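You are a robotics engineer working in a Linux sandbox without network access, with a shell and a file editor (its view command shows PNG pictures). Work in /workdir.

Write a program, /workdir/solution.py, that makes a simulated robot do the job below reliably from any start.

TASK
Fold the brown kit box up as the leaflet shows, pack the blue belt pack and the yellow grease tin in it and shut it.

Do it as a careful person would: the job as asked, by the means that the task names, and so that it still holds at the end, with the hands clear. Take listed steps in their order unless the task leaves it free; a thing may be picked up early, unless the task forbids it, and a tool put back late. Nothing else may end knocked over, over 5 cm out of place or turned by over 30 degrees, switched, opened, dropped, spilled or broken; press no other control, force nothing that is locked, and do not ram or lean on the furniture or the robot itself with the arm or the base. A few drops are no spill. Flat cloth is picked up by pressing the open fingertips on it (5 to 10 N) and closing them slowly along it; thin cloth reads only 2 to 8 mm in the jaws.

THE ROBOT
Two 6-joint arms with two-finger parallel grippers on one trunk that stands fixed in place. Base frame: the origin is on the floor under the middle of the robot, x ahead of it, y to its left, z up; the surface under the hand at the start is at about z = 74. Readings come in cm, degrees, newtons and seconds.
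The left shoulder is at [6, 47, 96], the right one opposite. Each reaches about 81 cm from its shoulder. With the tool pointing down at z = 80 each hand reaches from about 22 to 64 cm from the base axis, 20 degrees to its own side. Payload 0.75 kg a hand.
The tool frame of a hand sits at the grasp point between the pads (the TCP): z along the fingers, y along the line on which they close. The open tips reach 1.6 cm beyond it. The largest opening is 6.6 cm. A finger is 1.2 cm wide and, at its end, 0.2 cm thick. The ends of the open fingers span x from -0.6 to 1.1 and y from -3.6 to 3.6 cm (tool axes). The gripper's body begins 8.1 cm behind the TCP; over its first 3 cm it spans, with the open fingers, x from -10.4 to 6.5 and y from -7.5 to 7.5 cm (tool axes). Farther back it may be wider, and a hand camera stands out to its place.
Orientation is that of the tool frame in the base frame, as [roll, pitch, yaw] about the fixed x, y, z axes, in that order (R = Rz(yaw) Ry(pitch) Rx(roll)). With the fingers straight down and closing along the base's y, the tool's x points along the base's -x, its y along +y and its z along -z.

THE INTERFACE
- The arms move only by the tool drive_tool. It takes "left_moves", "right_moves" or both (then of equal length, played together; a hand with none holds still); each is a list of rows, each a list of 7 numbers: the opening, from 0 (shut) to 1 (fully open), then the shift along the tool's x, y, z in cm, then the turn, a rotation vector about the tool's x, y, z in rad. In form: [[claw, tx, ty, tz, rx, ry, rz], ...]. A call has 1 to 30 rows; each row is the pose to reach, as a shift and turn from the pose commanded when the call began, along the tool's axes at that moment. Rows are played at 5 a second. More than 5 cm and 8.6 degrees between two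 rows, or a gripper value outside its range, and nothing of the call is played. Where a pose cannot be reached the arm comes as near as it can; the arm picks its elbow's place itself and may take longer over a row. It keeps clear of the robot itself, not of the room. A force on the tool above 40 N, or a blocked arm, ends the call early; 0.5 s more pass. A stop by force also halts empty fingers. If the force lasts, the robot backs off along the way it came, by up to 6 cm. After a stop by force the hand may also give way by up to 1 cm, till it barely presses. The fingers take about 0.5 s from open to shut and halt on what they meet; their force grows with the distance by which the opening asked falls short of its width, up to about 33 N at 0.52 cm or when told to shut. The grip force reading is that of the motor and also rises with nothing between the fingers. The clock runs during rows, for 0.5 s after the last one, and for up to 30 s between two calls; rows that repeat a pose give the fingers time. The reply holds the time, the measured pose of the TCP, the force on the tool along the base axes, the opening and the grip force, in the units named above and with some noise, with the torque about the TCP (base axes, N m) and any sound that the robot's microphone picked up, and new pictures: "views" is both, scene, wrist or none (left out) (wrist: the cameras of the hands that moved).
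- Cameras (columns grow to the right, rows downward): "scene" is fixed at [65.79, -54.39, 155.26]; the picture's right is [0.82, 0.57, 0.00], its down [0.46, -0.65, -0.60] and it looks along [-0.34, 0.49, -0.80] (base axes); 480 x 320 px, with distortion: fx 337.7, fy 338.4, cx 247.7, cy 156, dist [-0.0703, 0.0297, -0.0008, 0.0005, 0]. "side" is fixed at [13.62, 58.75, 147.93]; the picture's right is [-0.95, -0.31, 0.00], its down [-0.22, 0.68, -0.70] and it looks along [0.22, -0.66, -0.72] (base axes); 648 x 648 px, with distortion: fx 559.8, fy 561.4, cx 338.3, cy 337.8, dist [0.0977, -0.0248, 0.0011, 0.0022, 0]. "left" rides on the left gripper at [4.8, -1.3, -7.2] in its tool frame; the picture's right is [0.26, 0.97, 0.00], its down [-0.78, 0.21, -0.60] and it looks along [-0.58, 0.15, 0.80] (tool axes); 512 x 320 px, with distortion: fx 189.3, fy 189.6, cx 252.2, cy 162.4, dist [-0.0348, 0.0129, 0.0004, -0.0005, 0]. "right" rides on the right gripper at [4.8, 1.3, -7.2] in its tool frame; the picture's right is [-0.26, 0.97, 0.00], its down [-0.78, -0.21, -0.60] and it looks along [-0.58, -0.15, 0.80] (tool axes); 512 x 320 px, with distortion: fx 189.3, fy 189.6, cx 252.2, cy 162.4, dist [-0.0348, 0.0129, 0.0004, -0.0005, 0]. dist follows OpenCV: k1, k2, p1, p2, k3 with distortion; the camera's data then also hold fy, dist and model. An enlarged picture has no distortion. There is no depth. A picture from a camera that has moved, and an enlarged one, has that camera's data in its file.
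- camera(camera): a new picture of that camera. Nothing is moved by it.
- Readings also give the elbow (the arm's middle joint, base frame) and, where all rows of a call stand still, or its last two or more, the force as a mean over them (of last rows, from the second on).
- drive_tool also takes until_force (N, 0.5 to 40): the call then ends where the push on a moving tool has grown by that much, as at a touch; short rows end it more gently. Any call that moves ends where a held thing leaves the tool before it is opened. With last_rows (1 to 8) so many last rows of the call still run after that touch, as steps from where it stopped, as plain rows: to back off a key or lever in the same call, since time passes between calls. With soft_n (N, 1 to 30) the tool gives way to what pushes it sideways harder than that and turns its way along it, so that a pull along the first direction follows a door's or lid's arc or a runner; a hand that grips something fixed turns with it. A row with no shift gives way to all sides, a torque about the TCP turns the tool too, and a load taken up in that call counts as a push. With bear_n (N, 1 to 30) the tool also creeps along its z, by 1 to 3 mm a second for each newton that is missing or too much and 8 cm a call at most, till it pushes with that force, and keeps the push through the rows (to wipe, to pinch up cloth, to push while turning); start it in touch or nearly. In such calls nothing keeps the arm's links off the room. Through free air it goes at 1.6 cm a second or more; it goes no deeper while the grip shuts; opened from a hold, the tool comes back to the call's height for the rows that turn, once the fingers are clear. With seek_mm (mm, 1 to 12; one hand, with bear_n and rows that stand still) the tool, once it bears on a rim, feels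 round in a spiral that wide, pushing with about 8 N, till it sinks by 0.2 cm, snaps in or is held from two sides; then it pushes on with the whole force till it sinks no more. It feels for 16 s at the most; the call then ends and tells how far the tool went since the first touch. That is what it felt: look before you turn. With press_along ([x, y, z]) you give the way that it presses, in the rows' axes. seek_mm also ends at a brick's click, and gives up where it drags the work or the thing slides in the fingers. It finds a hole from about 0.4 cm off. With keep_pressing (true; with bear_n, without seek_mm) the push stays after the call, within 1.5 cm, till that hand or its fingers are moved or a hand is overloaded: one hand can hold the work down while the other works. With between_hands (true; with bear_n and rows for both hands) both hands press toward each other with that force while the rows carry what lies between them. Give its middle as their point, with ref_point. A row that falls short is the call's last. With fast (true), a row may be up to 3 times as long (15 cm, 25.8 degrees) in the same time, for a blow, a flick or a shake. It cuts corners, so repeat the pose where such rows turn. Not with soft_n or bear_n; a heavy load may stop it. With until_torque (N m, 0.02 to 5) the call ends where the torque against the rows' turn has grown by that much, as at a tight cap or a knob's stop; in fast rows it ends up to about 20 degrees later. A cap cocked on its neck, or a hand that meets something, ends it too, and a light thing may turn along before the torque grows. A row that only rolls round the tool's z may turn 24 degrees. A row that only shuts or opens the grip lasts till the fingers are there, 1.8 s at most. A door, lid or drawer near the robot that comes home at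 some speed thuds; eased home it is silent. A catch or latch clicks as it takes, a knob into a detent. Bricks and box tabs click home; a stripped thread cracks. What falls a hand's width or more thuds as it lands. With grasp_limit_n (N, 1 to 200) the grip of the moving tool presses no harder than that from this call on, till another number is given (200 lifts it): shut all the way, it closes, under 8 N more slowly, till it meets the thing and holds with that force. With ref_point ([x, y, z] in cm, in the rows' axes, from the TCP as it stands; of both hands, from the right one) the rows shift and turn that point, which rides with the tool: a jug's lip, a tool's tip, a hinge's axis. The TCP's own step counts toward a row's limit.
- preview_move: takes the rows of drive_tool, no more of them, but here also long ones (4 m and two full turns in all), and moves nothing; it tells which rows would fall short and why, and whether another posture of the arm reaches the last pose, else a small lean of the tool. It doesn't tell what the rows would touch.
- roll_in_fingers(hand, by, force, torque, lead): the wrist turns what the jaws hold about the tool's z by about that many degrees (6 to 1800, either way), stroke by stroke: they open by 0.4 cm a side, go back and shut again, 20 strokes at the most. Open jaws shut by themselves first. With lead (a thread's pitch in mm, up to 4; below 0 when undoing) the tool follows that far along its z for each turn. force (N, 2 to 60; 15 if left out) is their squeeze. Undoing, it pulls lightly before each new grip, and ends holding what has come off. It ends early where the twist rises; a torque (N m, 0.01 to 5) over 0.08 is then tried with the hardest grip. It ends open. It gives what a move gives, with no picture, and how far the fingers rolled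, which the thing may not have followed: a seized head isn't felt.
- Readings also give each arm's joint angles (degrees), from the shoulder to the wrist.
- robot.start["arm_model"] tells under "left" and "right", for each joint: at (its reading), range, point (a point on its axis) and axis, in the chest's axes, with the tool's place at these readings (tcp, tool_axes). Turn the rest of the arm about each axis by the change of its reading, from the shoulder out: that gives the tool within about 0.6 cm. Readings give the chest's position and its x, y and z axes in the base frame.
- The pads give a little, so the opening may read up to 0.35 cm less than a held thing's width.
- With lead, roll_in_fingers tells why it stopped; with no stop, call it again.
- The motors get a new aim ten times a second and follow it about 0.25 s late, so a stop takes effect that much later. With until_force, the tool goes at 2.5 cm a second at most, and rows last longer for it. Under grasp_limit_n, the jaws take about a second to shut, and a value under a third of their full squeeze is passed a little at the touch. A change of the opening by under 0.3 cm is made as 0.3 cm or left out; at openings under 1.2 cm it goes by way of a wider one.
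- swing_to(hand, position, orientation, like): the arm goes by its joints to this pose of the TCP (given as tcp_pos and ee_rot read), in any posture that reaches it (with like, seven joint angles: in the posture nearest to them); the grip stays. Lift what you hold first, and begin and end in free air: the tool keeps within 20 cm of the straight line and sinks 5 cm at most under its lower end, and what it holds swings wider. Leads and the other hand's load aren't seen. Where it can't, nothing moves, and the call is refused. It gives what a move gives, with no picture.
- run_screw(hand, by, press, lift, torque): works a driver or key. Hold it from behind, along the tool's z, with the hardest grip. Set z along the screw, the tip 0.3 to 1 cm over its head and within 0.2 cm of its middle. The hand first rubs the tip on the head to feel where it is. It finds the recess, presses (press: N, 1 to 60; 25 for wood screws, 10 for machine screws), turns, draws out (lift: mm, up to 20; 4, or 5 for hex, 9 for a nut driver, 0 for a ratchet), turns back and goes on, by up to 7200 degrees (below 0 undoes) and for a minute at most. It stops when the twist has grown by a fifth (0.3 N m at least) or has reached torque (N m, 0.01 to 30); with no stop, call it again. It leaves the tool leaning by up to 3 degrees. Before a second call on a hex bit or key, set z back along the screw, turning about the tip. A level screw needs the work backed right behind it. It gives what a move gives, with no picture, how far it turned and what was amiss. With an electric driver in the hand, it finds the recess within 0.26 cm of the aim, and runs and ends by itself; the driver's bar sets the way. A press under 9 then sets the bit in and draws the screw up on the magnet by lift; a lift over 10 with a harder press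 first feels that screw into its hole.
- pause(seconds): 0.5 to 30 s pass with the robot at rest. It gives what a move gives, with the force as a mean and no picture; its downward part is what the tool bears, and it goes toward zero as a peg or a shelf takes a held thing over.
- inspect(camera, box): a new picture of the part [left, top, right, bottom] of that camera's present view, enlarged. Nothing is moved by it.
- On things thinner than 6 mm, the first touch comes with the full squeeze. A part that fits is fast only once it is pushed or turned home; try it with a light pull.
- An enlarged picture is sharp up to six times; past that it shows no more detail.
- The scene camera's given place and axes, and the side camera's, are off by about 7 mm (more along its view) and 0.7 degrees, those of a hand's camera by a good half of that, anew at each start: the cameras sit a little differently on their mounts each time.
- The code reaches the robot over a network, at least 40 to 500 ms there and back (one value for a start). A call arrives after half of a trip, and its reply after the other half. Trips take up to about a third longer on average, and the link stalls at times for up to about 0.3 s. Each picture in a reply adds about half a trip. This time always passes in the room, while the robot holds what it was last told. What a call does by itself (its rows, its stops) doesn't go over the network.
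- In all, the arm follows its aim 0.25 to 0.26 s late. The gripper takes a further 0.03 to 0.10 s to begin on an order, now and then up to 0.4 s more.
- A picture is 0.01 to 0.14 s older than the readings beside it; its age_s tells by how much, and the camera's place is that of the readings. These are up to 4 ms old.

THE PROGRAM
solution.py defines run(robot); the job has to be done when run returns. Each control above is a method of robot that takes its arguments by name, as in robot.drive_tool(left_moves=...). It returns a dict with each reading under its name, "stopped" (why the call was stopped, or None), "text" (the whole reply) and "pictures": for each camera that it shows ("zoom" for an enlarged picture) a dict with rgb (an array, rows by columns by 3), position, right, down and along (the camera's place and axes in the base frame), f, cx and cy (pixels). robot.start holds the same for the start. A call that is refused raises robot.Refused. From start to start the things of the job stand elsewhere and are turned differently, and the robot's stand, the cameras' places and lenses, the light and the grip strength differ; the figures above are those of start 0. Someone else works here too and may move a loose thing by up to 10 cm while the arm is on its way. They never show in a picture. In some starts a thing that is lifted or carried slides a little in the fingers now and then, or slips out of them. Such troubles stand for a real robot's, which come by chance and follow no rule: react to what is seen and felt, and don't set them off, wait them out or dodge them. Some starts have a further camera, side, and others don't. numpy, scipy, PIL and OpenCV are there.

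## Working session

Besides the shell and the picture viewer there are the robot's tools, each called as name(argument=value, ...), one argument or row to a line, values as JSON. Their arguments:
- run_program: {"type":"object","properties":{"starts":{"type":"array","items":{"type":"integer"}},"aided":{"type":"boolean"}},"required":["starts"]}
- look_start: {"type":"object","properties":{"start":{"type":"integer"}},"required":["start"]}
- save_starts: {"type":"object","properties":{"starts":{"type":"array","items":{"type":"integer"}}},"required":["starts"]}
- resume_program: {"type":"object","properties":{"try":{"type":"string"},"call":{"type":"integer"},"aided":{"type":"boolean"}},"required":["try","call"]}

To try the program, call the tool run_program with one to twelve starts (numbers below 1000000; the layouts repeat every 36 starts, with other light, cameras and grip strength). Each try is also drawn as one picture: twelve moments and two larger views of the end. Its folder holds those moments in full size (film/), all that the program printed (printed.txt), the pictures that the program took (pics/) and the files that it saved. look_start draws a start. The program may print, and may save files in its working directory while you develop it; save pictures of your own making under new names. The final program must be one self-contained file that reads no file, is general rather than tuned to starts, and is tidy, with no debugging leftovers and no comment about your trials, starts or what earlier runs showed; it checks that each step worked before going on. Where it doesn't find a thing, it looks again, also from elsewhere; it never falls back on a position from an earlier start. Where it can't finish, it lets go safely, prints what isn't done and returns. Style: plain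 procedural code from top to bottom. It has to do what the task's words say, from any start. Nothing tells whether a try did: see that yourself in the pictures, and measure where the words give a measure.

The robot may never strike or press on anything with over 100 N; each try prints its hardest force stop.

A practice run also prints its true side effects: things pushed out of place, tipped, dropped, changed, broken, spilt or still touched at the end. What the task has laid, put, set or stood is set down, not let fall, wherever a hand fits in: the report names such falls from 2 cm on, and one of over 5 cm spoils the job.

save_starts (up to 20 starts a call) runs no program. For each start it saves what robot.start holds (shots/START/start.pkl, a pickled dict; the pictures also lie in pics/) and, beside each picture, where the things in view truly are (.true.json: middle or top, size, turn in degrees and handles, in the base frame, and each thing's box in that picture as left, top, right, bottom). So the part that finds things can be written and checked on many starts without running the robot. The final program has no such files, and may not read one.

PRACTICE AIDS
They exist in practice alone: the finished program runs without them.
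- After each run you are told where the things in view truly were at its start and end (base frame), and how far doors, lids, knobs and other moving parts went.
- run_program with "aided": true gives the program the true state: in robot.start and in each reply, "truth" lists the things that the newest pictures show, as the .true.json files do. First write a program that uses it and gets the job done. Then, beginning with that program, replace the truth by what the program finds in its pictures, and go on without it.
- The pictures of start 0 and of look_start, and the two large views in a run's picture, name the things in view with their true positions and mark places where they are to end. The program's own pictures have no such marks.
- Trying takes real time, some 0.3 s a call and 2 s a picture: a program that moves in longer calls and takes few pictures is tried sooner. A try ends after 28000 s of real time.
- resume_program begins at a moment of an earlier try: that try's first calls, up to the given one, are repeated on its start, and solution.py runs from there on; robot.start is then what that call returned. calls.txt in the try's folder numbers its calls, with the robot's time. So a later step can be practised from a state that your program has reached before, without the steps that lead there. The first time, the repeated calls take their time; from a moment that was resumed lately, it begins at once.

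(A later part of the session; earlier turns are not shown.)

```bash
cd /workdir && mkdir -p v/src_110 && cp src/*.py v/src_110/ && wc -l src/*.py && cat src/k_lid.py
```

```text
   138 src/a_base.py
    93 src/b_box.py
   129 src/c_move.py
   186 src/d_room.py
   355 src/e_see.py
   249 src/f_look.py
   170 src/g_plan.py
   166 src/h_shift.py
   305 src/i_fold.py
   184 src/j_pack.py
   139 src/k_lid.py
   122 src/l_run.py
  2236 total

# ---------------------------------------------------------------- shutting the lid

LIFTED = 13  # from this angle of the back wall on, the fingers fit under the lid
SPRUNG = {"back": 50, "lid": 50}  # how a lid stands that has sprung open again
SWING = ((14, 0), (22, 2), (30, 5), (42, 7), (54, 8), (66, 9), (78, 10),
         (90, 11))  # the back wall's and the lid's creases on the way over
TUCK = ((62, 124, 3.5), (66, 126, 3.5), (70, 125, 3.5), (74, 121, 3.1),
        (78, 113, 2.1))  # the lid's and the flap's creases on the way in, and how far from its fold the flap is pushed


def hoist_stops(skew, side, follows):
    """Pinch the flap and lift the flat lid by it till the back wall's crease gives; then let it down again.
    The less the hand's lean follows the lid, the more the flap is bent back."""
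    def at(angle, width, rise=0, pull=0, checked=False):
        lean = 15 - follows * angle
        tip = vec(0, 7.65, CARD / 2) + 19.6 * spoke(BACK, angle) + (1.9 + rise) * spoke(BACK, 90 - lean)
        return stop(tip, along_edge(BACK, skew, side, lean), width / OPENING, 0, pull * spoke(BACK, angle),
                    {"back": angle, "flap": 90 - lean - angle} if checked else None)

    return ([at(0, 5.5, 3.8), at(0, 5.5, checked=True), at(0, 0)]
            + [at(a, 0, 0, 2, a == 75) for a in np.linspace(12, 75, 7)]
            + [at(a, 0) for a in (62, 49, 36, 23)] + [at(20, 3), at(20, 3, 4.5)])


def under_lid(R, back, lid):
    """Shut fingers behind the lid, some way down from the flap's fold. While the lid is flatter than
    the fingers lean, it is their side that carries the fold."""
    A, t = placements({**now.angles, "back": back, "lid": lid})["lid"]
    if back + lid < 63:
        tip = A @ vec(0, 27.36, 0) + t + 0.3 * BACK + 4.2 * turn(vec(np.radians(21), 0, 0)) @ R[:, 2]
    else:
        tip = A @ vec(0, 23.16, -0.25) + t
    return stop(tip, R, 0, 0, lid / 11 * spoke(BACK, back + lid + 90), {"back": back, "lid": lid} if lid in (8, 10) else None)


def over_hinge(skew, side, lid, force=2.5):
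    """Open fingers astride the lid's crease. One stands behind the back wall, since a push on the flap would
    slide the box away; the hand rocks round it, so that the other one lowers the lid."""
    R, corner = along_edge(BACK, skew, side, 93.5 - 0.9 * lid), 0.62 * abs(np.sin(np.radians(skew)))
    tip = vec(0, 7.95, 4.3) + corner * spoke(BACK, lid) - side * OPENING * R[:, 1]
    return stop(tip, R, 1, -side, -force * spoke(BACK, lid), {"back": 90, "lid": lid} if lid in (50, 78) else None)


def lid_stops(state, skew, side, follows):
    """Once the lid stays up a little, the fingers get under it, swing it over and press it down. If it has sprung
    open again, its wings would catch on the ears, so then it is the back wall that they push."""
    R = along_edge(BACK, skew, side, 48)
    if state["lid"] < 42:
        swing = [under_lid(R, *angles) for angles in SWING if sum(angles) > state["back"] + state["lid"] - 40]
        swing += [stop((0, 7, 9.6), R, 1, -side, -2 * BACK)]
    else:
        swing = [stop((0, 12, 3.4), R, 0), stop((0, 8, 4.9), R, 0, 0, -3 * BACK)]
    return ((hoist_stops(skew, side, follows) if state["back"] < LIFTED else [])
            + [stop(swing[0].tip + 7 * BACK, R, 0, bends={"back": max(20, state["back"])})] + swing
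            + [over_hinge(skew, side, lid) for lid in (50, *(row[0] for row in TUCK))] + [over_hinge(skew, side, 90, 4)])


def on_flap(R, lid, flap, depth, off=0, bends=None):
    """Shut fingers that push on the flap's outer face, or stay off it by so much."""
    A, t = placements({**now.angles, "back": 90, "lid": lid, "flap": flap})["flap"]
    tip = A @ vec(0, 27.25 + depth, 0) + t - (tip_drop(A.T @ R) + off) * A[:, 2]
    return stop(tip, R, 0, 0, A[:, 2] * max(flap - 70, 0) / 14, bends)


def guide_stops(skew, side, lean):
    """The other hand holds the box by its front wall, with the fingertips across it so that they stay out of its
    seams. Then it goes round the flap's edge, and pushes on the flap's face so that it passes behind that wall."""
    R = along_edge(-BACK, skew, side, lean) @ rot_z(np.pi / 2)
    return ([stop((0, -6.9, 5.6 + tip_drop(R)), R, 0, 0, (0, 4, -15), {})]
            + [stop((0, y, z), R, 0) for y, z in ((-7.1, 6.5), (-7.8, 7.2), (-11.5, 7.6))]
            + [stop((0, -12, 15), R, 0, bends={}), on_flap(R, *TUCK[0], bends={})])


def lid_job(name, state):
    ways = [(abs(skew) / 40 + 2 - 3 * follows, lid_stops(state, skew, side, follows))
            for skew, side, follows in product(SKEWS[:5], (1, -1), (0.66, 0.5, 0.35))]
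    holds = [(abs(skew) / 60 + (lean < 45) * 0.1, guide_stops(skew, side, lean))
             for skew, side, lean in product(SKEWS[:7], (1, -1), (38, 46))]
    job = make_job(name, ways, holds, state)
    job.helps[0][0].costs = dict.fromkeys(HANDS, vec(*(cost for cost, _ in holds)))  # these fingers are meant to touch
    return job


def hoist_lid(hand, stops):
    """Lift the flat lid by its flap, if the pads feel that, and see how the lid stands afterwards."""
    approach(hand, stops[0], 0.1)
    follow(hand, stops[:3], rest=3)
    if jaws(hand) > 0.08:
        follow(hand, stops[3:], 1.0, rest=0)
        now.angles["back"] = 20
    else:
        follow(hand, stops[1::-1], rest=0)
    look_at_box("back")


def tuck_flap(hand, lowering, steering):
    """Push the flap in and lower the lid, both hands in step. Each new try pushes at another place.
    The box is held till the lid is so low that its spring can't shoot the box away."""
    guide, R, shift = OTHER[hand], steering[0].R, (-0.6, 0, 0.5)[len(now.failed) % 3]
    lid, most, depth = TUCK[0]
    follow(hand, lowering[:2], 0.5)
    push_home(hand, lowering[1], 8, 0.25)
    now.arm[guide].hold = None
    arc = [on_flap(R, lid, flap, depth + shift, 1.5 * (flap < 25)) for flap in np.linspace(20, most, 8)]
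    follow(guide, steering[1:5], 0.7, rest=0)
    follow(guide, arc, rest=0)
    for low, (lid, flap, depth) in zip(lowering[2:], TUCK[1:]):
        push = on_flap(R, lid, flap, depth + min(shift, 0))
        play({hand: line(hand, [in_world(low)], 0.15), guide: line(guide, [in_world(push)], 0.4)})
        push_home(hand, low, 10, 0.25)
    follow(guide, [stop(push.tip + (0, -7.5, 0.3), R, 0)], 0.5)


def shut_lid(plan):
    """Swing the lid over, steer its flap in and press it down, and see whether it stays shut."""
    hand, guide, stops, last = plan.hand, OTHER[plan.hand], plan.stops, plan.stops[-1]
    if now.angles["back"] < LIFTED:
        for name in WINGS:
            look_at_box(name)
        if still_open(WINGS):
            return
        hoist_lid(hand, stops[:16])
        stops = stops[16:]
    if now.angles["back"] < LIFTED or not now.arm[guide].hold:
        return
    approach(hand, stops[0], 0.5)
    follow(hand, stops[:-7], 1.0, rest=0)
    now.angles.update(SPRUNG)
    tuck_flap(hand, stops[-7:-1], plan.helps[0])
    follow(hand, [last], 0.2, rest=2)
    push_home(hand, last, 10, 0.1)
    down, flap, place = tip_at(hand, last.side)[2] < last.tip[2] + 0.6, now.angles["flap"], now.box
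    follow(hand, [stop(last.tip + (0, y, z), last.R, 1, last.side) for y, z in ((0.8, 0.8), (2, 6), (12, 12))], 0.7)
    retire(guide)
    retire(hand)
    look_at_box("lid")
    now.shut = down and now.angles["lid"] > 84 and now.angles["back"] > 82 and length((now.box - place) * SPAN) < 6
    now.angles["flap"] = 90 if now.shut else min(flap, now.angles["flap"])
```

```bash
cd /workdir && cat src/a_base.py src/b_box.py && cat dev/y97.py && cat mk.sh rs.py sn.sh tx.sh
```

```text
"""Fold the kit box, pack the belt pack and the grease tin in it, and shut it.

Lengths are in cm. The box frame has its origin under the middle of the box's
floor, x toward the right side wall, y toward the lid and z up.
"""
import re
from itertools import product
from types import SimpleNamespace

import cv2
import numpy as np
from scipy.ndimage import map_coordinates, maximum_filter
from scipy.optimize import least_squares
from scipy.spatial import cKDTree
from scipy.spatial.distance import cdist
from scipy.spatial.transform import Rotation

TABLE = 74.0
HANDS = ("left", "right")
SIGN = {"left": -1, "right": 1}
OTHER = {"left": "right", "right": "left"}
BACK, UP = np.eye(3)[1:]

now = SimpleNamespace()  # all that is known of the robot and the work


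class Trouble(Exception):
    """A step that could not be done."""


# ---------------------------------------------------------------- small geometry

def vec(*values):
    return np.array(values, float)


def length(v):
    return np.linalg.norm(v, axis=-1)


def unit(v):
    return v / length(v)[..., None]


def turn(rotvec):
    return cv2.Rodrigues(np.asarray(rotvec, float))[0]


def rotvec_of(R):
    return Rotation.from_matrix(R).as_rotvec()


def rot_y(a):
    c, s, o = np.cos(a), np.sin(a), np.zeros(np.shape(a))
    return np.stack([c, o, s, o, o + 1, o, -s, o, c], -1).reshape(*o.shape, 3, 3)


def rot_z(a):
    c, s, o = np.cos(a), np.sin(a), np.zeros(np.shape(a))
    return np.stack([c, -s, o, s, c, o, o, o, o + 1], -1).reshape(*o.shape, 3, 3)


def frame(z, y):
    """Axes with this z, and y as near to the given one as can be."""
    x = unit(np.cross(y, z))
    return np.stack([x, np.cross(unit(z), x), unit(z)], -1)


def grid(*ranges):
    """Every combination of some values, one to a row."""
    return np.stack(np.meshgrid(*ranges, indexing="ij"), -1).reshape(-1, len(ranges)).astype(float)


DOWN = frame(-UP, vec(0, 1, 0))  # the tool's axes with the fingers straight down


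# ---------------------------------------------------------------- the arms' geometry

UPPER, BEND, FORE, HAND = 30.585, np.arctan2(5.955, 30), 30.0, 19.97
Q_LOW = np.radians([-175, -104, 2, -175, -105, -175])
Q_HIGH = np.radians([175, 70, 178, 175, 126, 175])
OPENING = 6.6
TIP = vec(0.25, 0, 1.6)  # the end of the shut fingers, in tool axes


def shoulder(hand):
    return vec(6, -47 * SIGN[hand], 96)


def links(hand, q):
    """The TCP, the tool's axes, and a point and an axis for each joint."""
    s, q = SIGN[hand], np.moveaxis(q, -1, 0)
    waist = rot_z(s * q[0])
    base = shoulder(hand) + 0 * waist[..., 2]
    elbow = base + (waist @ rot_y(q[1] + BEND))[..., 2] * UPPER
    fore = waist @ rot_y(q[1] + q[2])
    wrist = elbow + fore[..., 2] * FORE
    rolled = fore @ rot_z(s * q[3])
    R = rolled @ rot_y(q[4]) @ rot_z(s * q[5])
    points = [base, base, elbow, wrist, wrist, wrist]
    axes = [s * waist[..., 2], waist[..., 1], waist[..., 1], s * fore[..., 2], rolled[..., 1], s * R[..., 2]]
    return wrist + R[..., 2] * HAND, R, np.stack(points, -2), np.stack(axes, -2)


def forward(hand, q):
    return links(hand, q)[:2]


def inverse(hand, p, R):
    """The joint angles for a pose, with the wrist bent down; they are NaN where it is out of reach."""
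    s = SIGN[hand]
    w = p - R[..., 2] * HAND - shoulder(hand)
    d = length(w)
    d = np.where((d > 8) & (d < UPPER + FORE - 0.01), d, np.nan)
    waist = np.arctan2(w[..., 1], w[..., 0])
    lift = np.arccos(w[..., 2] / d) - np.arccos((UPPER ** 2 + d * d - FORE ** 2) / (2 * UPPER * d)) - BEND
    elbow = np.pi + BEND - np.arccos((UPPER ** 2 + FORE ** 2 - d * d) / (2 * UPPER * FORE))
    M = np.swapaxes(rot_z(waist) @ rot_y(lift + elbow), -1, -2) @ R
    return np.stack([s * waist, lift, elbow, s * np.arctan2(M[..., 1, 2], M[..., 0, 2]),
                     np.arccos(np.clip(M[..., 2, 2], -1, 1)), s * np.arctan2(M[..., 2, 1], -M[..., 2, 0])], -1)


def joint_torques(hand, q, force):
    """What a force (N) at the fingertips asks of each joint (N m)."""
    p, R, points, axes = links(hand, q)
    return np.sum(np.cross(axes, (p + R @ TIP)[..., None, :] - points) * force[..., None, :], -1) / 100


def weight_torques(hand, q):
    """What the arm's own weight puts on each joint (N m)."""
    _, R, points, axes = links(hand, q)
    base, elbow, wrist = (points[..., i, :] for i in (0, 2, 3))
    masses = [(0.8, base + 0.7 * (elbow - base), 2), (0.8, elbow + 0.55 * (wrist - elbow), 3),
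              (0.85, wrist + R @ vec(-1, 0, 8.5), 6)]
    return -0.0981 * sum(np.cross(axes, centre[..., None, :] - points)[..., 2] * mass * (np.arange(6) < carried_by)
                         for mass, centre, carried_by in masses)


# ---------------------------------------------------------------- the box's geometry

CARD = 0.3  # the card's thickness


def make_panels():
    """Each panel of the flat blank: what it hangs on, its crease, the way out from it, its outline."""
    panels = {}

    def add(name, parent, pivot, out, outline):
        outline = np.array(outline, float)
        if np.sum(outline[:, 0] * np.roll(outline[:, 1], -1) - outline[:, 1] * np.roll(outline[:, 0], -1)) < 0:
            outline = outline[::-1]
        panels[name] = SimpleNamespace(parent=parent, pivot=vec(*pivot, CARD / 2), out=vec(*out, 0),
                                       axis=vec(out[1], -out[0], 0), outline=outline)

    def strip(y0, x0, y1, x1):
        return [(x0, y0), (x1, y1), (-x1, y1), (-x0, y0)]

    add("floor", None, (0, 0), (0, 1), strip(-7.66, 9.15, 7.65, 9.15))
    add("front", "floor", (0, -7.66), (0, -1), strip(-7.66, 9.25, -12.96, 9.25))
    add("top", "front", (0, -12.96), (0, -1), strip(-12.96, 8.9, -13.64, 8.9))
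    add("inner", "top", (0, -13.64), (0, -1), strip(-13.64, 8.87, -18.85, 8.6))
    add("back", "floor", (0, 7.65), (0, 1), strip(7.65, 9.2, 12.96, 9.2))
    add("lid", "back", (0, 12.96), (0, 1), strip(12.96, 8.75, 27.25, 8.75))
    add("flap", "lid", (0, 27.25), (0, 1), strip(27.25, 8.25, 31.7, 7.05))
    ear = [(9.55, 7.32), (14.32, 7.32), (14.32, 11.27), (13.3, 13.25), (9.55, 13.25)]
    wing = [(8.7, 13.5), (9.65, 13.73), (10.53, 14.3), (11.43, 15.27), (12.38, 16.73), (13.25, 18.48),
            (13.25, 24.8), (8.7, 26.6)]
    for s in (1, -1):
        add(("side", s), "floor", (9.15 * s, 0), (s, 0),
            [(9.15 * s, -7.32), (14.5 * s, -7.32), (14.5 * s, 7.32), (9.15 * s, 7.32)])
        for end in (1, -1):
            add(("ear", s, end), ("side", s), (11.9 * s, 7.32 * end), (0, end), [(x * s, y * end) for x, y in ear])
        add(("wing", s), "lid", (8.7 * s, 20), (s, 0), [(x * s, y) for x, y in wing])
    return panels


PANELS = make_panels()
SIDES, WINGS = ([(name, s) for s in (1, -1)] for name in ("side", "wing"))
EARS = [("ear", s, end) for s, end in product((1, -1), repeat=2)]


def kind(name):
    return name if isinstance(name, str) else name[0]


def chain(name):
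    """A panel and all that it hangs on."""
    return [name] + chain(PANELS[name].parent) if name else []


def rolled(front, bend):
    """The creases of the front wall, with its inner wall bent over by so much in all."""
    return {"front": front, "top": bend / 2, "inner": bend / 2}


def ears_of(name, angle):
    return {ear: angle for ear in EARS if PANELS[ear].parent == name}


def placements(angles):
    """For each panel the turn and shift that take it from the flat blank to its folded place."""
    placed = {"floor": (np.eye(3), np.zeros(3))}
    for name, panel in PANELS.items():
        if panel.parent:
            R, t = placed[panel.parent]
            fold = turn(panel.axis * np.radians(angles[name]))
            placed[name] = R @ fold, t + R @ (panel.pivot - fold @ panel.pivot)
    return placed


def box_axes(pose=None):
    x, y, yaw = now.box if pose is None else pose
    return rot_z(yaw), vec(x, y, TABLE)


def world(x, y, z):
    """A point of the box frame in the base frame."""
    R, t = box_axes()
    return t + R @ vec(x, y, z)


def way(x, y, z):
    """A direction of the box frame in the base frame."""
    return box_axes()[0] @ vec(x, y, z)


def in_box(p):
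    R, t = box_axes()
    return (p - t) @ R


def tr(k): return TR[[n for n,s in SH.items() if s==k][0]]['now']
def report(tag,hand):
    upd(); b=tbox(); ang={**now.angles,'back':tr('BW'),'lid':tr('LID'),'flap':tr('FL')}; guide=OTHER[hand]
    P=placements(ang); A,t=P['flap']; R0,t0=box_axes((*b[0],np.radians(b[1])))
    T=lambda h,s=0:(world(*tip_at(h,s))-t0)@R0
    p=T(guide); loc=A.T@(p-t)-vec(0,27.25,0); f=sorted([T(hand,1),T(hand,-1)],key=lambda p:p[1])
    A,t=P['lid']; l2=A.T@(f[0]-t)-vec(0,12.96,0)
    log('  ',tag,'th %.0f'%(tr('BW')+tr('LID')-90),some('BW FL'),'g',v1(p[1:]),'d %.1f off %.1f'%(loc[1],-loc[2]),'| f1',v1(f[1][1:]),'f2',v1(f[0][1:]),'r %.1f off %.1f'%(l2[1],-l2[2]),'F %.0f'%length(now.arm[hand].push),'e',v1(in_box(t0)[:2]),'%.1f'%((b[1]-np.degrees(now.box[2])+180)%360-180),TR['brown kit box'].get('tilt'),TR['brown kit box']['centre'][2])
G=[None]
def _pl(r,paths,*a,**k):
    if G[0]: report('+'.join(h[0] for h in paths),G[0])
hook('play',after=_pl)
_sl=shut_lid
def shut_lid(plan):
    G[0]=plan.hand
    try: _sl(plan)
    finally: G[0]=None
WORK['lid']=(lid_job,shut_lid,90)
def exp():
    upd(now.robot.camera(camera='scene'))
    work_on(['lid'])
#!/bin/bash
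cd /workdir; cat src/[a-y]_*.py dev/devlib.py "$@" > solution.py; python3 -m py_compile solution.py
#!/usr/bin/env python3
# rs.py run time extra.py : builds solution.py that restores the checkpoint and calls exp()
import sys,glob,base64,pickle,subprocess,re
run,t=sys.argv[1],float(sys.argv[2])
T=lambda f:float(re.findall(r'([\d.]+)\.pkl',f)[0])
f=min(glob.glob(f'runs/{run}/ck_*.pkl'),key=lambda f:abs(T(f)-t))
L=[l.split() for l in open(f'runs/{run}/calls.txt') if l[:1].isdigit()]
m=re.findall(r'ck_(\d+)_',f)
n=int(m[0]) if m else max(int(l[0]) for l in L if float(l[1])<T(f)+.5)
st=pickle.load(open(f,'rb'))
for a in st['arm'].values(): a.camera.cam={**a.camera.cam,'rgb':a.camera.cam['rgb'][...,:0]}; a.camera.cam.pop('truth',None)
open('v/resume.py','w').write('''
def run(robot):
    restore(robot,%r,%d)
    try: exp()
    except Enough: pass
    except Exception: log(traceback.format_exc())
    finally: log('END',angs(),things_true()); dump()
'''%(base64.b64encode(pickle.dumps(st)),n))
subprocess.run(['./mk.sh','dev/x2.py','v/resume.py']+sys.argv[3:])
print('call',n,[l for l in L if int(l[0])==n],f)
#!/bin/bash
# sn.sh run:time ... : montage of the snapshots
python3 - "$@" <<'P'
import sys,cv2,glob,numpy as np
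cols=[]
for a in sys.argv[1:]:
    r,t=a.split(':'); ims=[cv2.imread(f) for f in sorted(glob.glob('/workdir/runs/%s/snap_%04d*_s*.png'%(r,int(t))))]
    ims=[cv2.resize(i,(420,420)) for i in ims]; ims+=[0*ims[0]]*(2-len(ims)); cols.append(np.vstack(ims[:2]))
cv2.imwrite('/workdir/v/a.png',np.hstack(cols))
P
#!/bin/bash
# tx.sh run t0 t1 [keys]: per-call angles and forces
python3 - "$@" <<'P'
import sys,re
run,a,b=sys.argv[1],float(sys.argv[2]),float(sys.argv[3]); keys=(sys.argv[4] if len(sys.argv)>4 else 'BW LID FL LW RW').split()
for l in open(f'/workdir/runs/{run}/texts.txt'):
    t=float(l.split()[0])
    if a<=t<=b and 'swing_to' not in l:
        n=re.search(r"'left': (\d+), 'right': (\d+)",l).groups(); F=re.findall(r'\], \[([^\]]*)\]\)',l)
        st=re.findall(r'stopped in row \d+ \(\w+ hand\)|heard: [a-z, ]+|out of reach',l)
        print('%.0f'%t,'/'.join(n),*[w for w in l.split() if w.split('=')[0] in keys and '=' in w],'|',*['(%s)'%','.join('%.0f'%float(x) for x in f.split(',')) for f in F],*st)
P
```

```bash
cd /workdir && cat src/c_move.py src/l_run.py
```

```text
# ---------------------------------------------------------------- moving the arms

STIFFNESS = vec(100, 265, 227, 100, 95, 15)  # N m per rad
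SAG = np.radians([0, 0.145, 0.17, 0.6, 1.0, 1.0])  # rad per N m of the arm's weight
STICK = np.radians([0.22, 0.75, 0.42, 0.15, 0.11, 0.33])  # how far friction holds each joint back


def read_joints(hand):
    """The motors' angles, taken from the TCP's reading since that has more digits."""
    r = now.reading
    rough = np.radians(np.delete(r[hand + "_joint angles"], 2))
    R = Rotation.from_euler("xyz", r[hand + "_ee_rot"], degrees=True).as_matrix()
    fine = inverse(hand, vec(*r[hand + "_tcp_pos"]), R)
    return fine if np.abs(fine - rough).max() < 0.005 else rough


def true_joints(hand):
    return read_joints(hand) + now.arm[hand].offset


def jaws(hand):
    return now.reading[hand + "_gripper_width"]


def tip_at(hand, side=0):
    """Where the end of the fingers is, in the box frame: their middle, or the finger on one side."""
    p, R = forward(hand, true_joints(hand))
    return in_box(p + R @ (TIP + vec(0, side * jaws(hand) / 2, 0)))


def take_over(hand):
    """Start following an arm from where it rests; a swing on the spot makes its commanded pose known."""
    arm = now.arm[hand]
    q = read_joints(hand)
    p, R = forward(hand, q - SAG * weight_torques(hand, q))
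    now.reading = now.robot.swing_to(hand=hand, position=p.tolist(),
                                     orientation=Rotation.from_matrix(R).as_euler("xyz", degrees=True).tolist())
    arm.commanded = p, R
    arm.q = true_joints(hand)
    arm.grip = min(1.0, jaws(hand) / (OPENING - 0.05))
    arm.drift = np.zeros(6)
    arm.push = np.zeros(3)


def step(q, grip, push=(0, 0, 0)):
    """One row of a path: joint angles, the opening (0 to 1) and a force to exert."""
    return SimpleNamespace(q=q, grip=grip, push=vec(*push))


def line(hand, poses, pace=1.0, start=None):
    """Rows along straight lines through poses: (TCP, axes, opening), or with a force as a fourth."""
    last = start or now.arm[hand]
    grip, push = last.grip, last.push
    p, R = forward(hand, last.q)
    path = []
    for p1, R1, grip1, *force in poses:
        push1 = force[0] if force else np.zeros(3)
        swing = rotvec_of(R.T @ R1)
        n = int(max(length(p1 - p) / pace, np.degrees(length(swing)) / min(6, 5 * pace),
                    length(push1 - push) / 4, abs(grip1 - grip) / 0.3) - 1e-3) + 1
        ks = np.arange(1, n + 1) / n
        qs = inverse(hand, p + ks[:, None] * (p1 - p), np.array([R @ turn(k * swing) for k in ks]))
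        if np.isnan(qs).any():
            raise Trouble("the %s hand can't reach" % hand)
        path += [step(q, grip + k * (grip1 - grip), push + k * (push1 - push)) for q, k in zip(qs, ks)]
        p, R, grip, push = p1, R1, grip1, push1
    return path


def glide(hand, q0, q1, grip):
    """Rows along a straight line in the joints."""
    p, R = forward(hand, np.linspace(q0, q1, 9))
    far = length(np.diff(p, axis=0)).max() * 8
    wide = length(rotvec_of(np.swapaxes(R[:-1], 1, 2) @ R[1:])).max() * 8
    n = int(max(far / 3.5, np.degrees(wide) / 7)) + 1
    return [step(q, grip) for q in np.linspace(q0, q1, n + 1)[1:]]


def aims(hand, path):
    """The poses to command so that the soft, sticking joints follow a path, and each joint's way of moving."""
    arm = now.arm[hand]
    q = np.array([row.q for row in path])
    load = joint_torques(hand, q, np.array([row.push for row in path])) / STIFFNESS
    drifts = [arm.drift]
    for change in np.diff(np.vstack([arm.q, q]), axis=0):
        drifts.append(np.clip(drifts[-1] + change / np.radians(0.1), -1, 1))
    drifts = np.array(drifts[1:])
    return list(zip(*forward(hand, q - arm.offset - SAG * weight_torques(hand, q) + STICK * drifts + load), drifts))


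def play(paths, rest=1, carrying=False, squeeze=200):
    """Play paths of one or both hands together; `rest` more rows let them settle."""
    count = max(len(path) for path in paths.values()) + rest
    paths = {hand: path + path[-1:] * (count - len(path)) for hand, path in paths.items()}
    wanted = {hand: aims(hand, path) for hand, path in paths.items()}
    rows = []
    before = {hand: now.arm[hand].commanded for hand in paths}
    for i in range(count):
        shifts = {h: (wanted[h][i][0] - before[h][0], rotvec_of(before[h][1].T @ wanted[h][i][1])) for h in paths}
        n = int(max(max(length(d) / 4.8, np.degrees(length(w)) / 8.3) for d, w in shifts.values())) + 1
        for k in np.arange(1, n + 1) / n:
            rows.append((i, {h: (before[h][0] + k * d, before[h][1] @ turn(k * w)) for h, (d, w) in shifts.items()}))
        before = rows[-1][1]
    for first in range(0, len(rows), 30):
        part = rows[first:first + 30]
        moves = {}
        for hand, path in paths.items():
            p0, R0 = now.arm[hand].commanded
            moves[hand + "_moves"] = [[float(np.clip(path[i].grip, 0, 1)), *(R0.T @ (poses[hand][0] - p0)).tolist(),
                                       *rotvec_of(R0.T @ poses[hand][1]).tolist()] for i, poses in part]
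        now.reading = now.robot.drive_tool(**moves, grasp_limit_n=squeeze, views="none")
        now.clicks += sum(said.count("click") for said in re.findall("heard:.*", now.reading["text"]))
        why = now.reading["stopped"] or "".join(re.findall("out of reach.*", now.reading["text"])[:1])
        if why:
            remaining = {hand: [step(arm.q, arm.grip, arm.push)] for hand, arm in now.arm.items()}
            for hand in HANDS:
                take_over(hand)
            if carrying or "left the tool" not in why:  # card that slides between the fingers counts as held
                raise Trouble("a hand was " + why)
            i = part[min(int(re.search(r"\d+", why).group()), len(part)) - 1][0]
            remaining.update({hand: path[i:i + 1] * 3 + path[i:] for hand, path in paths.items()})
            return play(remaining, 0, carrying, squeeze)
        i, poses = part[-1]
        for hand, path in paths.items():
            arm = now.arm[hand]
            arm.commanded, arm.drift = poses[hand], wanted[hand][i][2]
            arm.q, arm.grip, arm.push = path[i].q, path[i].grip, path[i].push



# ---------------------------------------------------------------- the whole job

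# For each kind of work: how it is planned, how it is done, and the angle that it leaves.
WORK = {"side": (panel_job, raise_panel, 88), "ear": (ear_job, turn_ear, 90), "top": (lift_job, lift_front, 42),
        "front": (roll_job, lock_front, 90), "wing": (panel_job, raise_panel, 90),
        "flap": (panel_job, raise_panel, 75), "lid": (lid_job, shut_lid, 90),
        **dict.fromkeys(SIZES, (pack_job, pack, 0))}
LEAST = {"side": 85, "ear": 62, "top": 24, "wing": 84, "flap": 62}  # the least angles at which creases have to rest


def jobs_for(names, later=()):
    """Jobs as the card is now, and later ones as it will be by then."""
    jobs = [WORK[kind(name)][0](name, now.angles) for name in names]
    state = {**now.angles, **{name: WORK[kind(name)][2] for name in names}}
    for name in later:
        jobs.append(WORK[kind(name)][0](name, state))
        state[name] = WORK[kind(name)][2]
    return jobs


def make_room(names, later):
    """Slide the box to where the work is easier. If it stays hard, set loose things aside or turn the box round."""
    def hard():
        return not best.goals or best.plan.cost > EASY + 0.5

    jobs = jobs_for(names, later)
    jobs, later = jobs[:len(names)], jobs[len(names):]
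    if names[0] in SIZES and not any(len(index) for index, _, _ in jobs[0].picks.rated.values()):
        return draw_free(jobs[0].thing)
    best = best_slide(jobs, later, now.things, np.inf)
    if hard() and now.things and names[0] not in SIZES:
        cleared = best_slide(jobs, later, [], best.cost - 2.5)
        if cleared.goals:
            swept = cleared.plan.swept.reshape(-1, 3)
            needed = np.vstack([*along_slide(card_points(), cleared.goals), swept[swept[:, 2] < TABLE + 6]])
            barring = [thing for thing in now.things if thing_gap(thing, needed).min() < 3]
            if all([set_aside(thing, needed) for thing in barring]):
                best = cleared
    if hard():
        turned = best_slide(jobs, later, now.things, best.cost, roundabout_slide)
        best = turned if turned.goals else best
    for goal in best.goals:
        if slide_is_clear(rim_points(), [goal], now.things):
            slide_box(goal)


def next_plan(names, later=()):
    """A plan for the easiest of some jobs; the box is moved first if none of them is easy where it is."""
    for limit in (EASY, 1.7 * EASY, 3 * EASY, np.inf):
        plan = min((choose(job, now.box, now.things, limit) for job in jobs_for(names)), key=lambda plan: plan.cost)
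        if plan.hand:
            return plan
        if np.isfinite(limit):
            make_room(names, later)
    raise Trouble("there is no room to work on the %s" % kind(names[0]))


def still_open(names):
    """Which of some jobs still want doing; the front wall has to be lifted before it can be locked."""
    if names == ["front"]:
        return [] if now.locked else ["top"] if now.angles["front"] < LEAST["top"] else names
    if names == ["lid"]:
        return [] if now.shut else now.angles["back"] < 8 and still_open(WINGS) or names
    if names[0] in SIZES:
        return [thing.name for thing in now.things if thing.name in names]
    return [name for name in names if now.angles[name] < LEAST[kind(name)]]


def work_on(names, later=()):
    """Do some jobs, the easiest first, each till it is seen or felt to be done."""
    name, troubled, now.failed = names[0], False, []
    for _ in range(len(names) + 8):
        try:
            if troubled:
                for hand in HANDS:
                    loosen(hand)
                look_at_box(name if name in PANELS else None)
            troubled, left = False, still_open(names)
            if not left:
                return
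            plan = next_plan(left, [crease for crease in later if crease not in left])
            name = plan.job.name
            now.failed.append(plan)
            if not plan.helps or take_hold(plan):
                WORK[kind(name)][1](plan)
        except Trouble as trouble:
            print("Trying again, since", trouble)
            troubled = True
    if troubled or still_open(names):
        raise Trouble("the work on the %s keeps going wrong" % kind(name))


def run(robot):
    now.robot, now.reading = robot, robot.start
    now.arm = {hand: SimpleNamespace(offset=np.zeros(6), hold=None, load=0) for hand in HANDS}
    now.angles = dict.fromkeys(PANELS, 0.0)
    now.box, now.leaflet, now.things, now.packed = np.zeros(3), None, [], []
    now.locked, now.clicks, now.shut, now.failed = [], 0, False, []
    for hand in HANDS:
        note_camera(hand, robot.start["pictures"][hand])
        take_over(hand)
    steps = [("finding the blank and the things", survey),
             ("raising the sides", work_on, SIDES, EARS + ["top"]),
             ("turning the ears in", work_on, EARS, ["top", "front"]),
             ("raising and locking the front wall", work_on, ["front"], ["front"]),
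             ("raising the lid's wings and flap", work_on, WINGS + ["flap"]),
             *(("packing the " + name, work_on, [name], ["lid"]) for name in SIZES),
             ("shutting the lid", work_on, ["lid"])]
    try:
        while steps:
            steps[0][1](*steps[0][2:])
            steps.pop(0)
        print("The box is folded, packed and shut.")
    except (Trouble, robot.Refused) as trouble:
        print("Stopped, since %s. Not done: %s." % (trouble, ", ".join(step[0] for step in steps)))
    for hand in HANDS:
        try:
            loosen(hand)
            retire(hand)
        except (Trouble, robot.Refused) as trouble:
            print("The %s hand stays where it is, since %s." % (hand, trouble))
```

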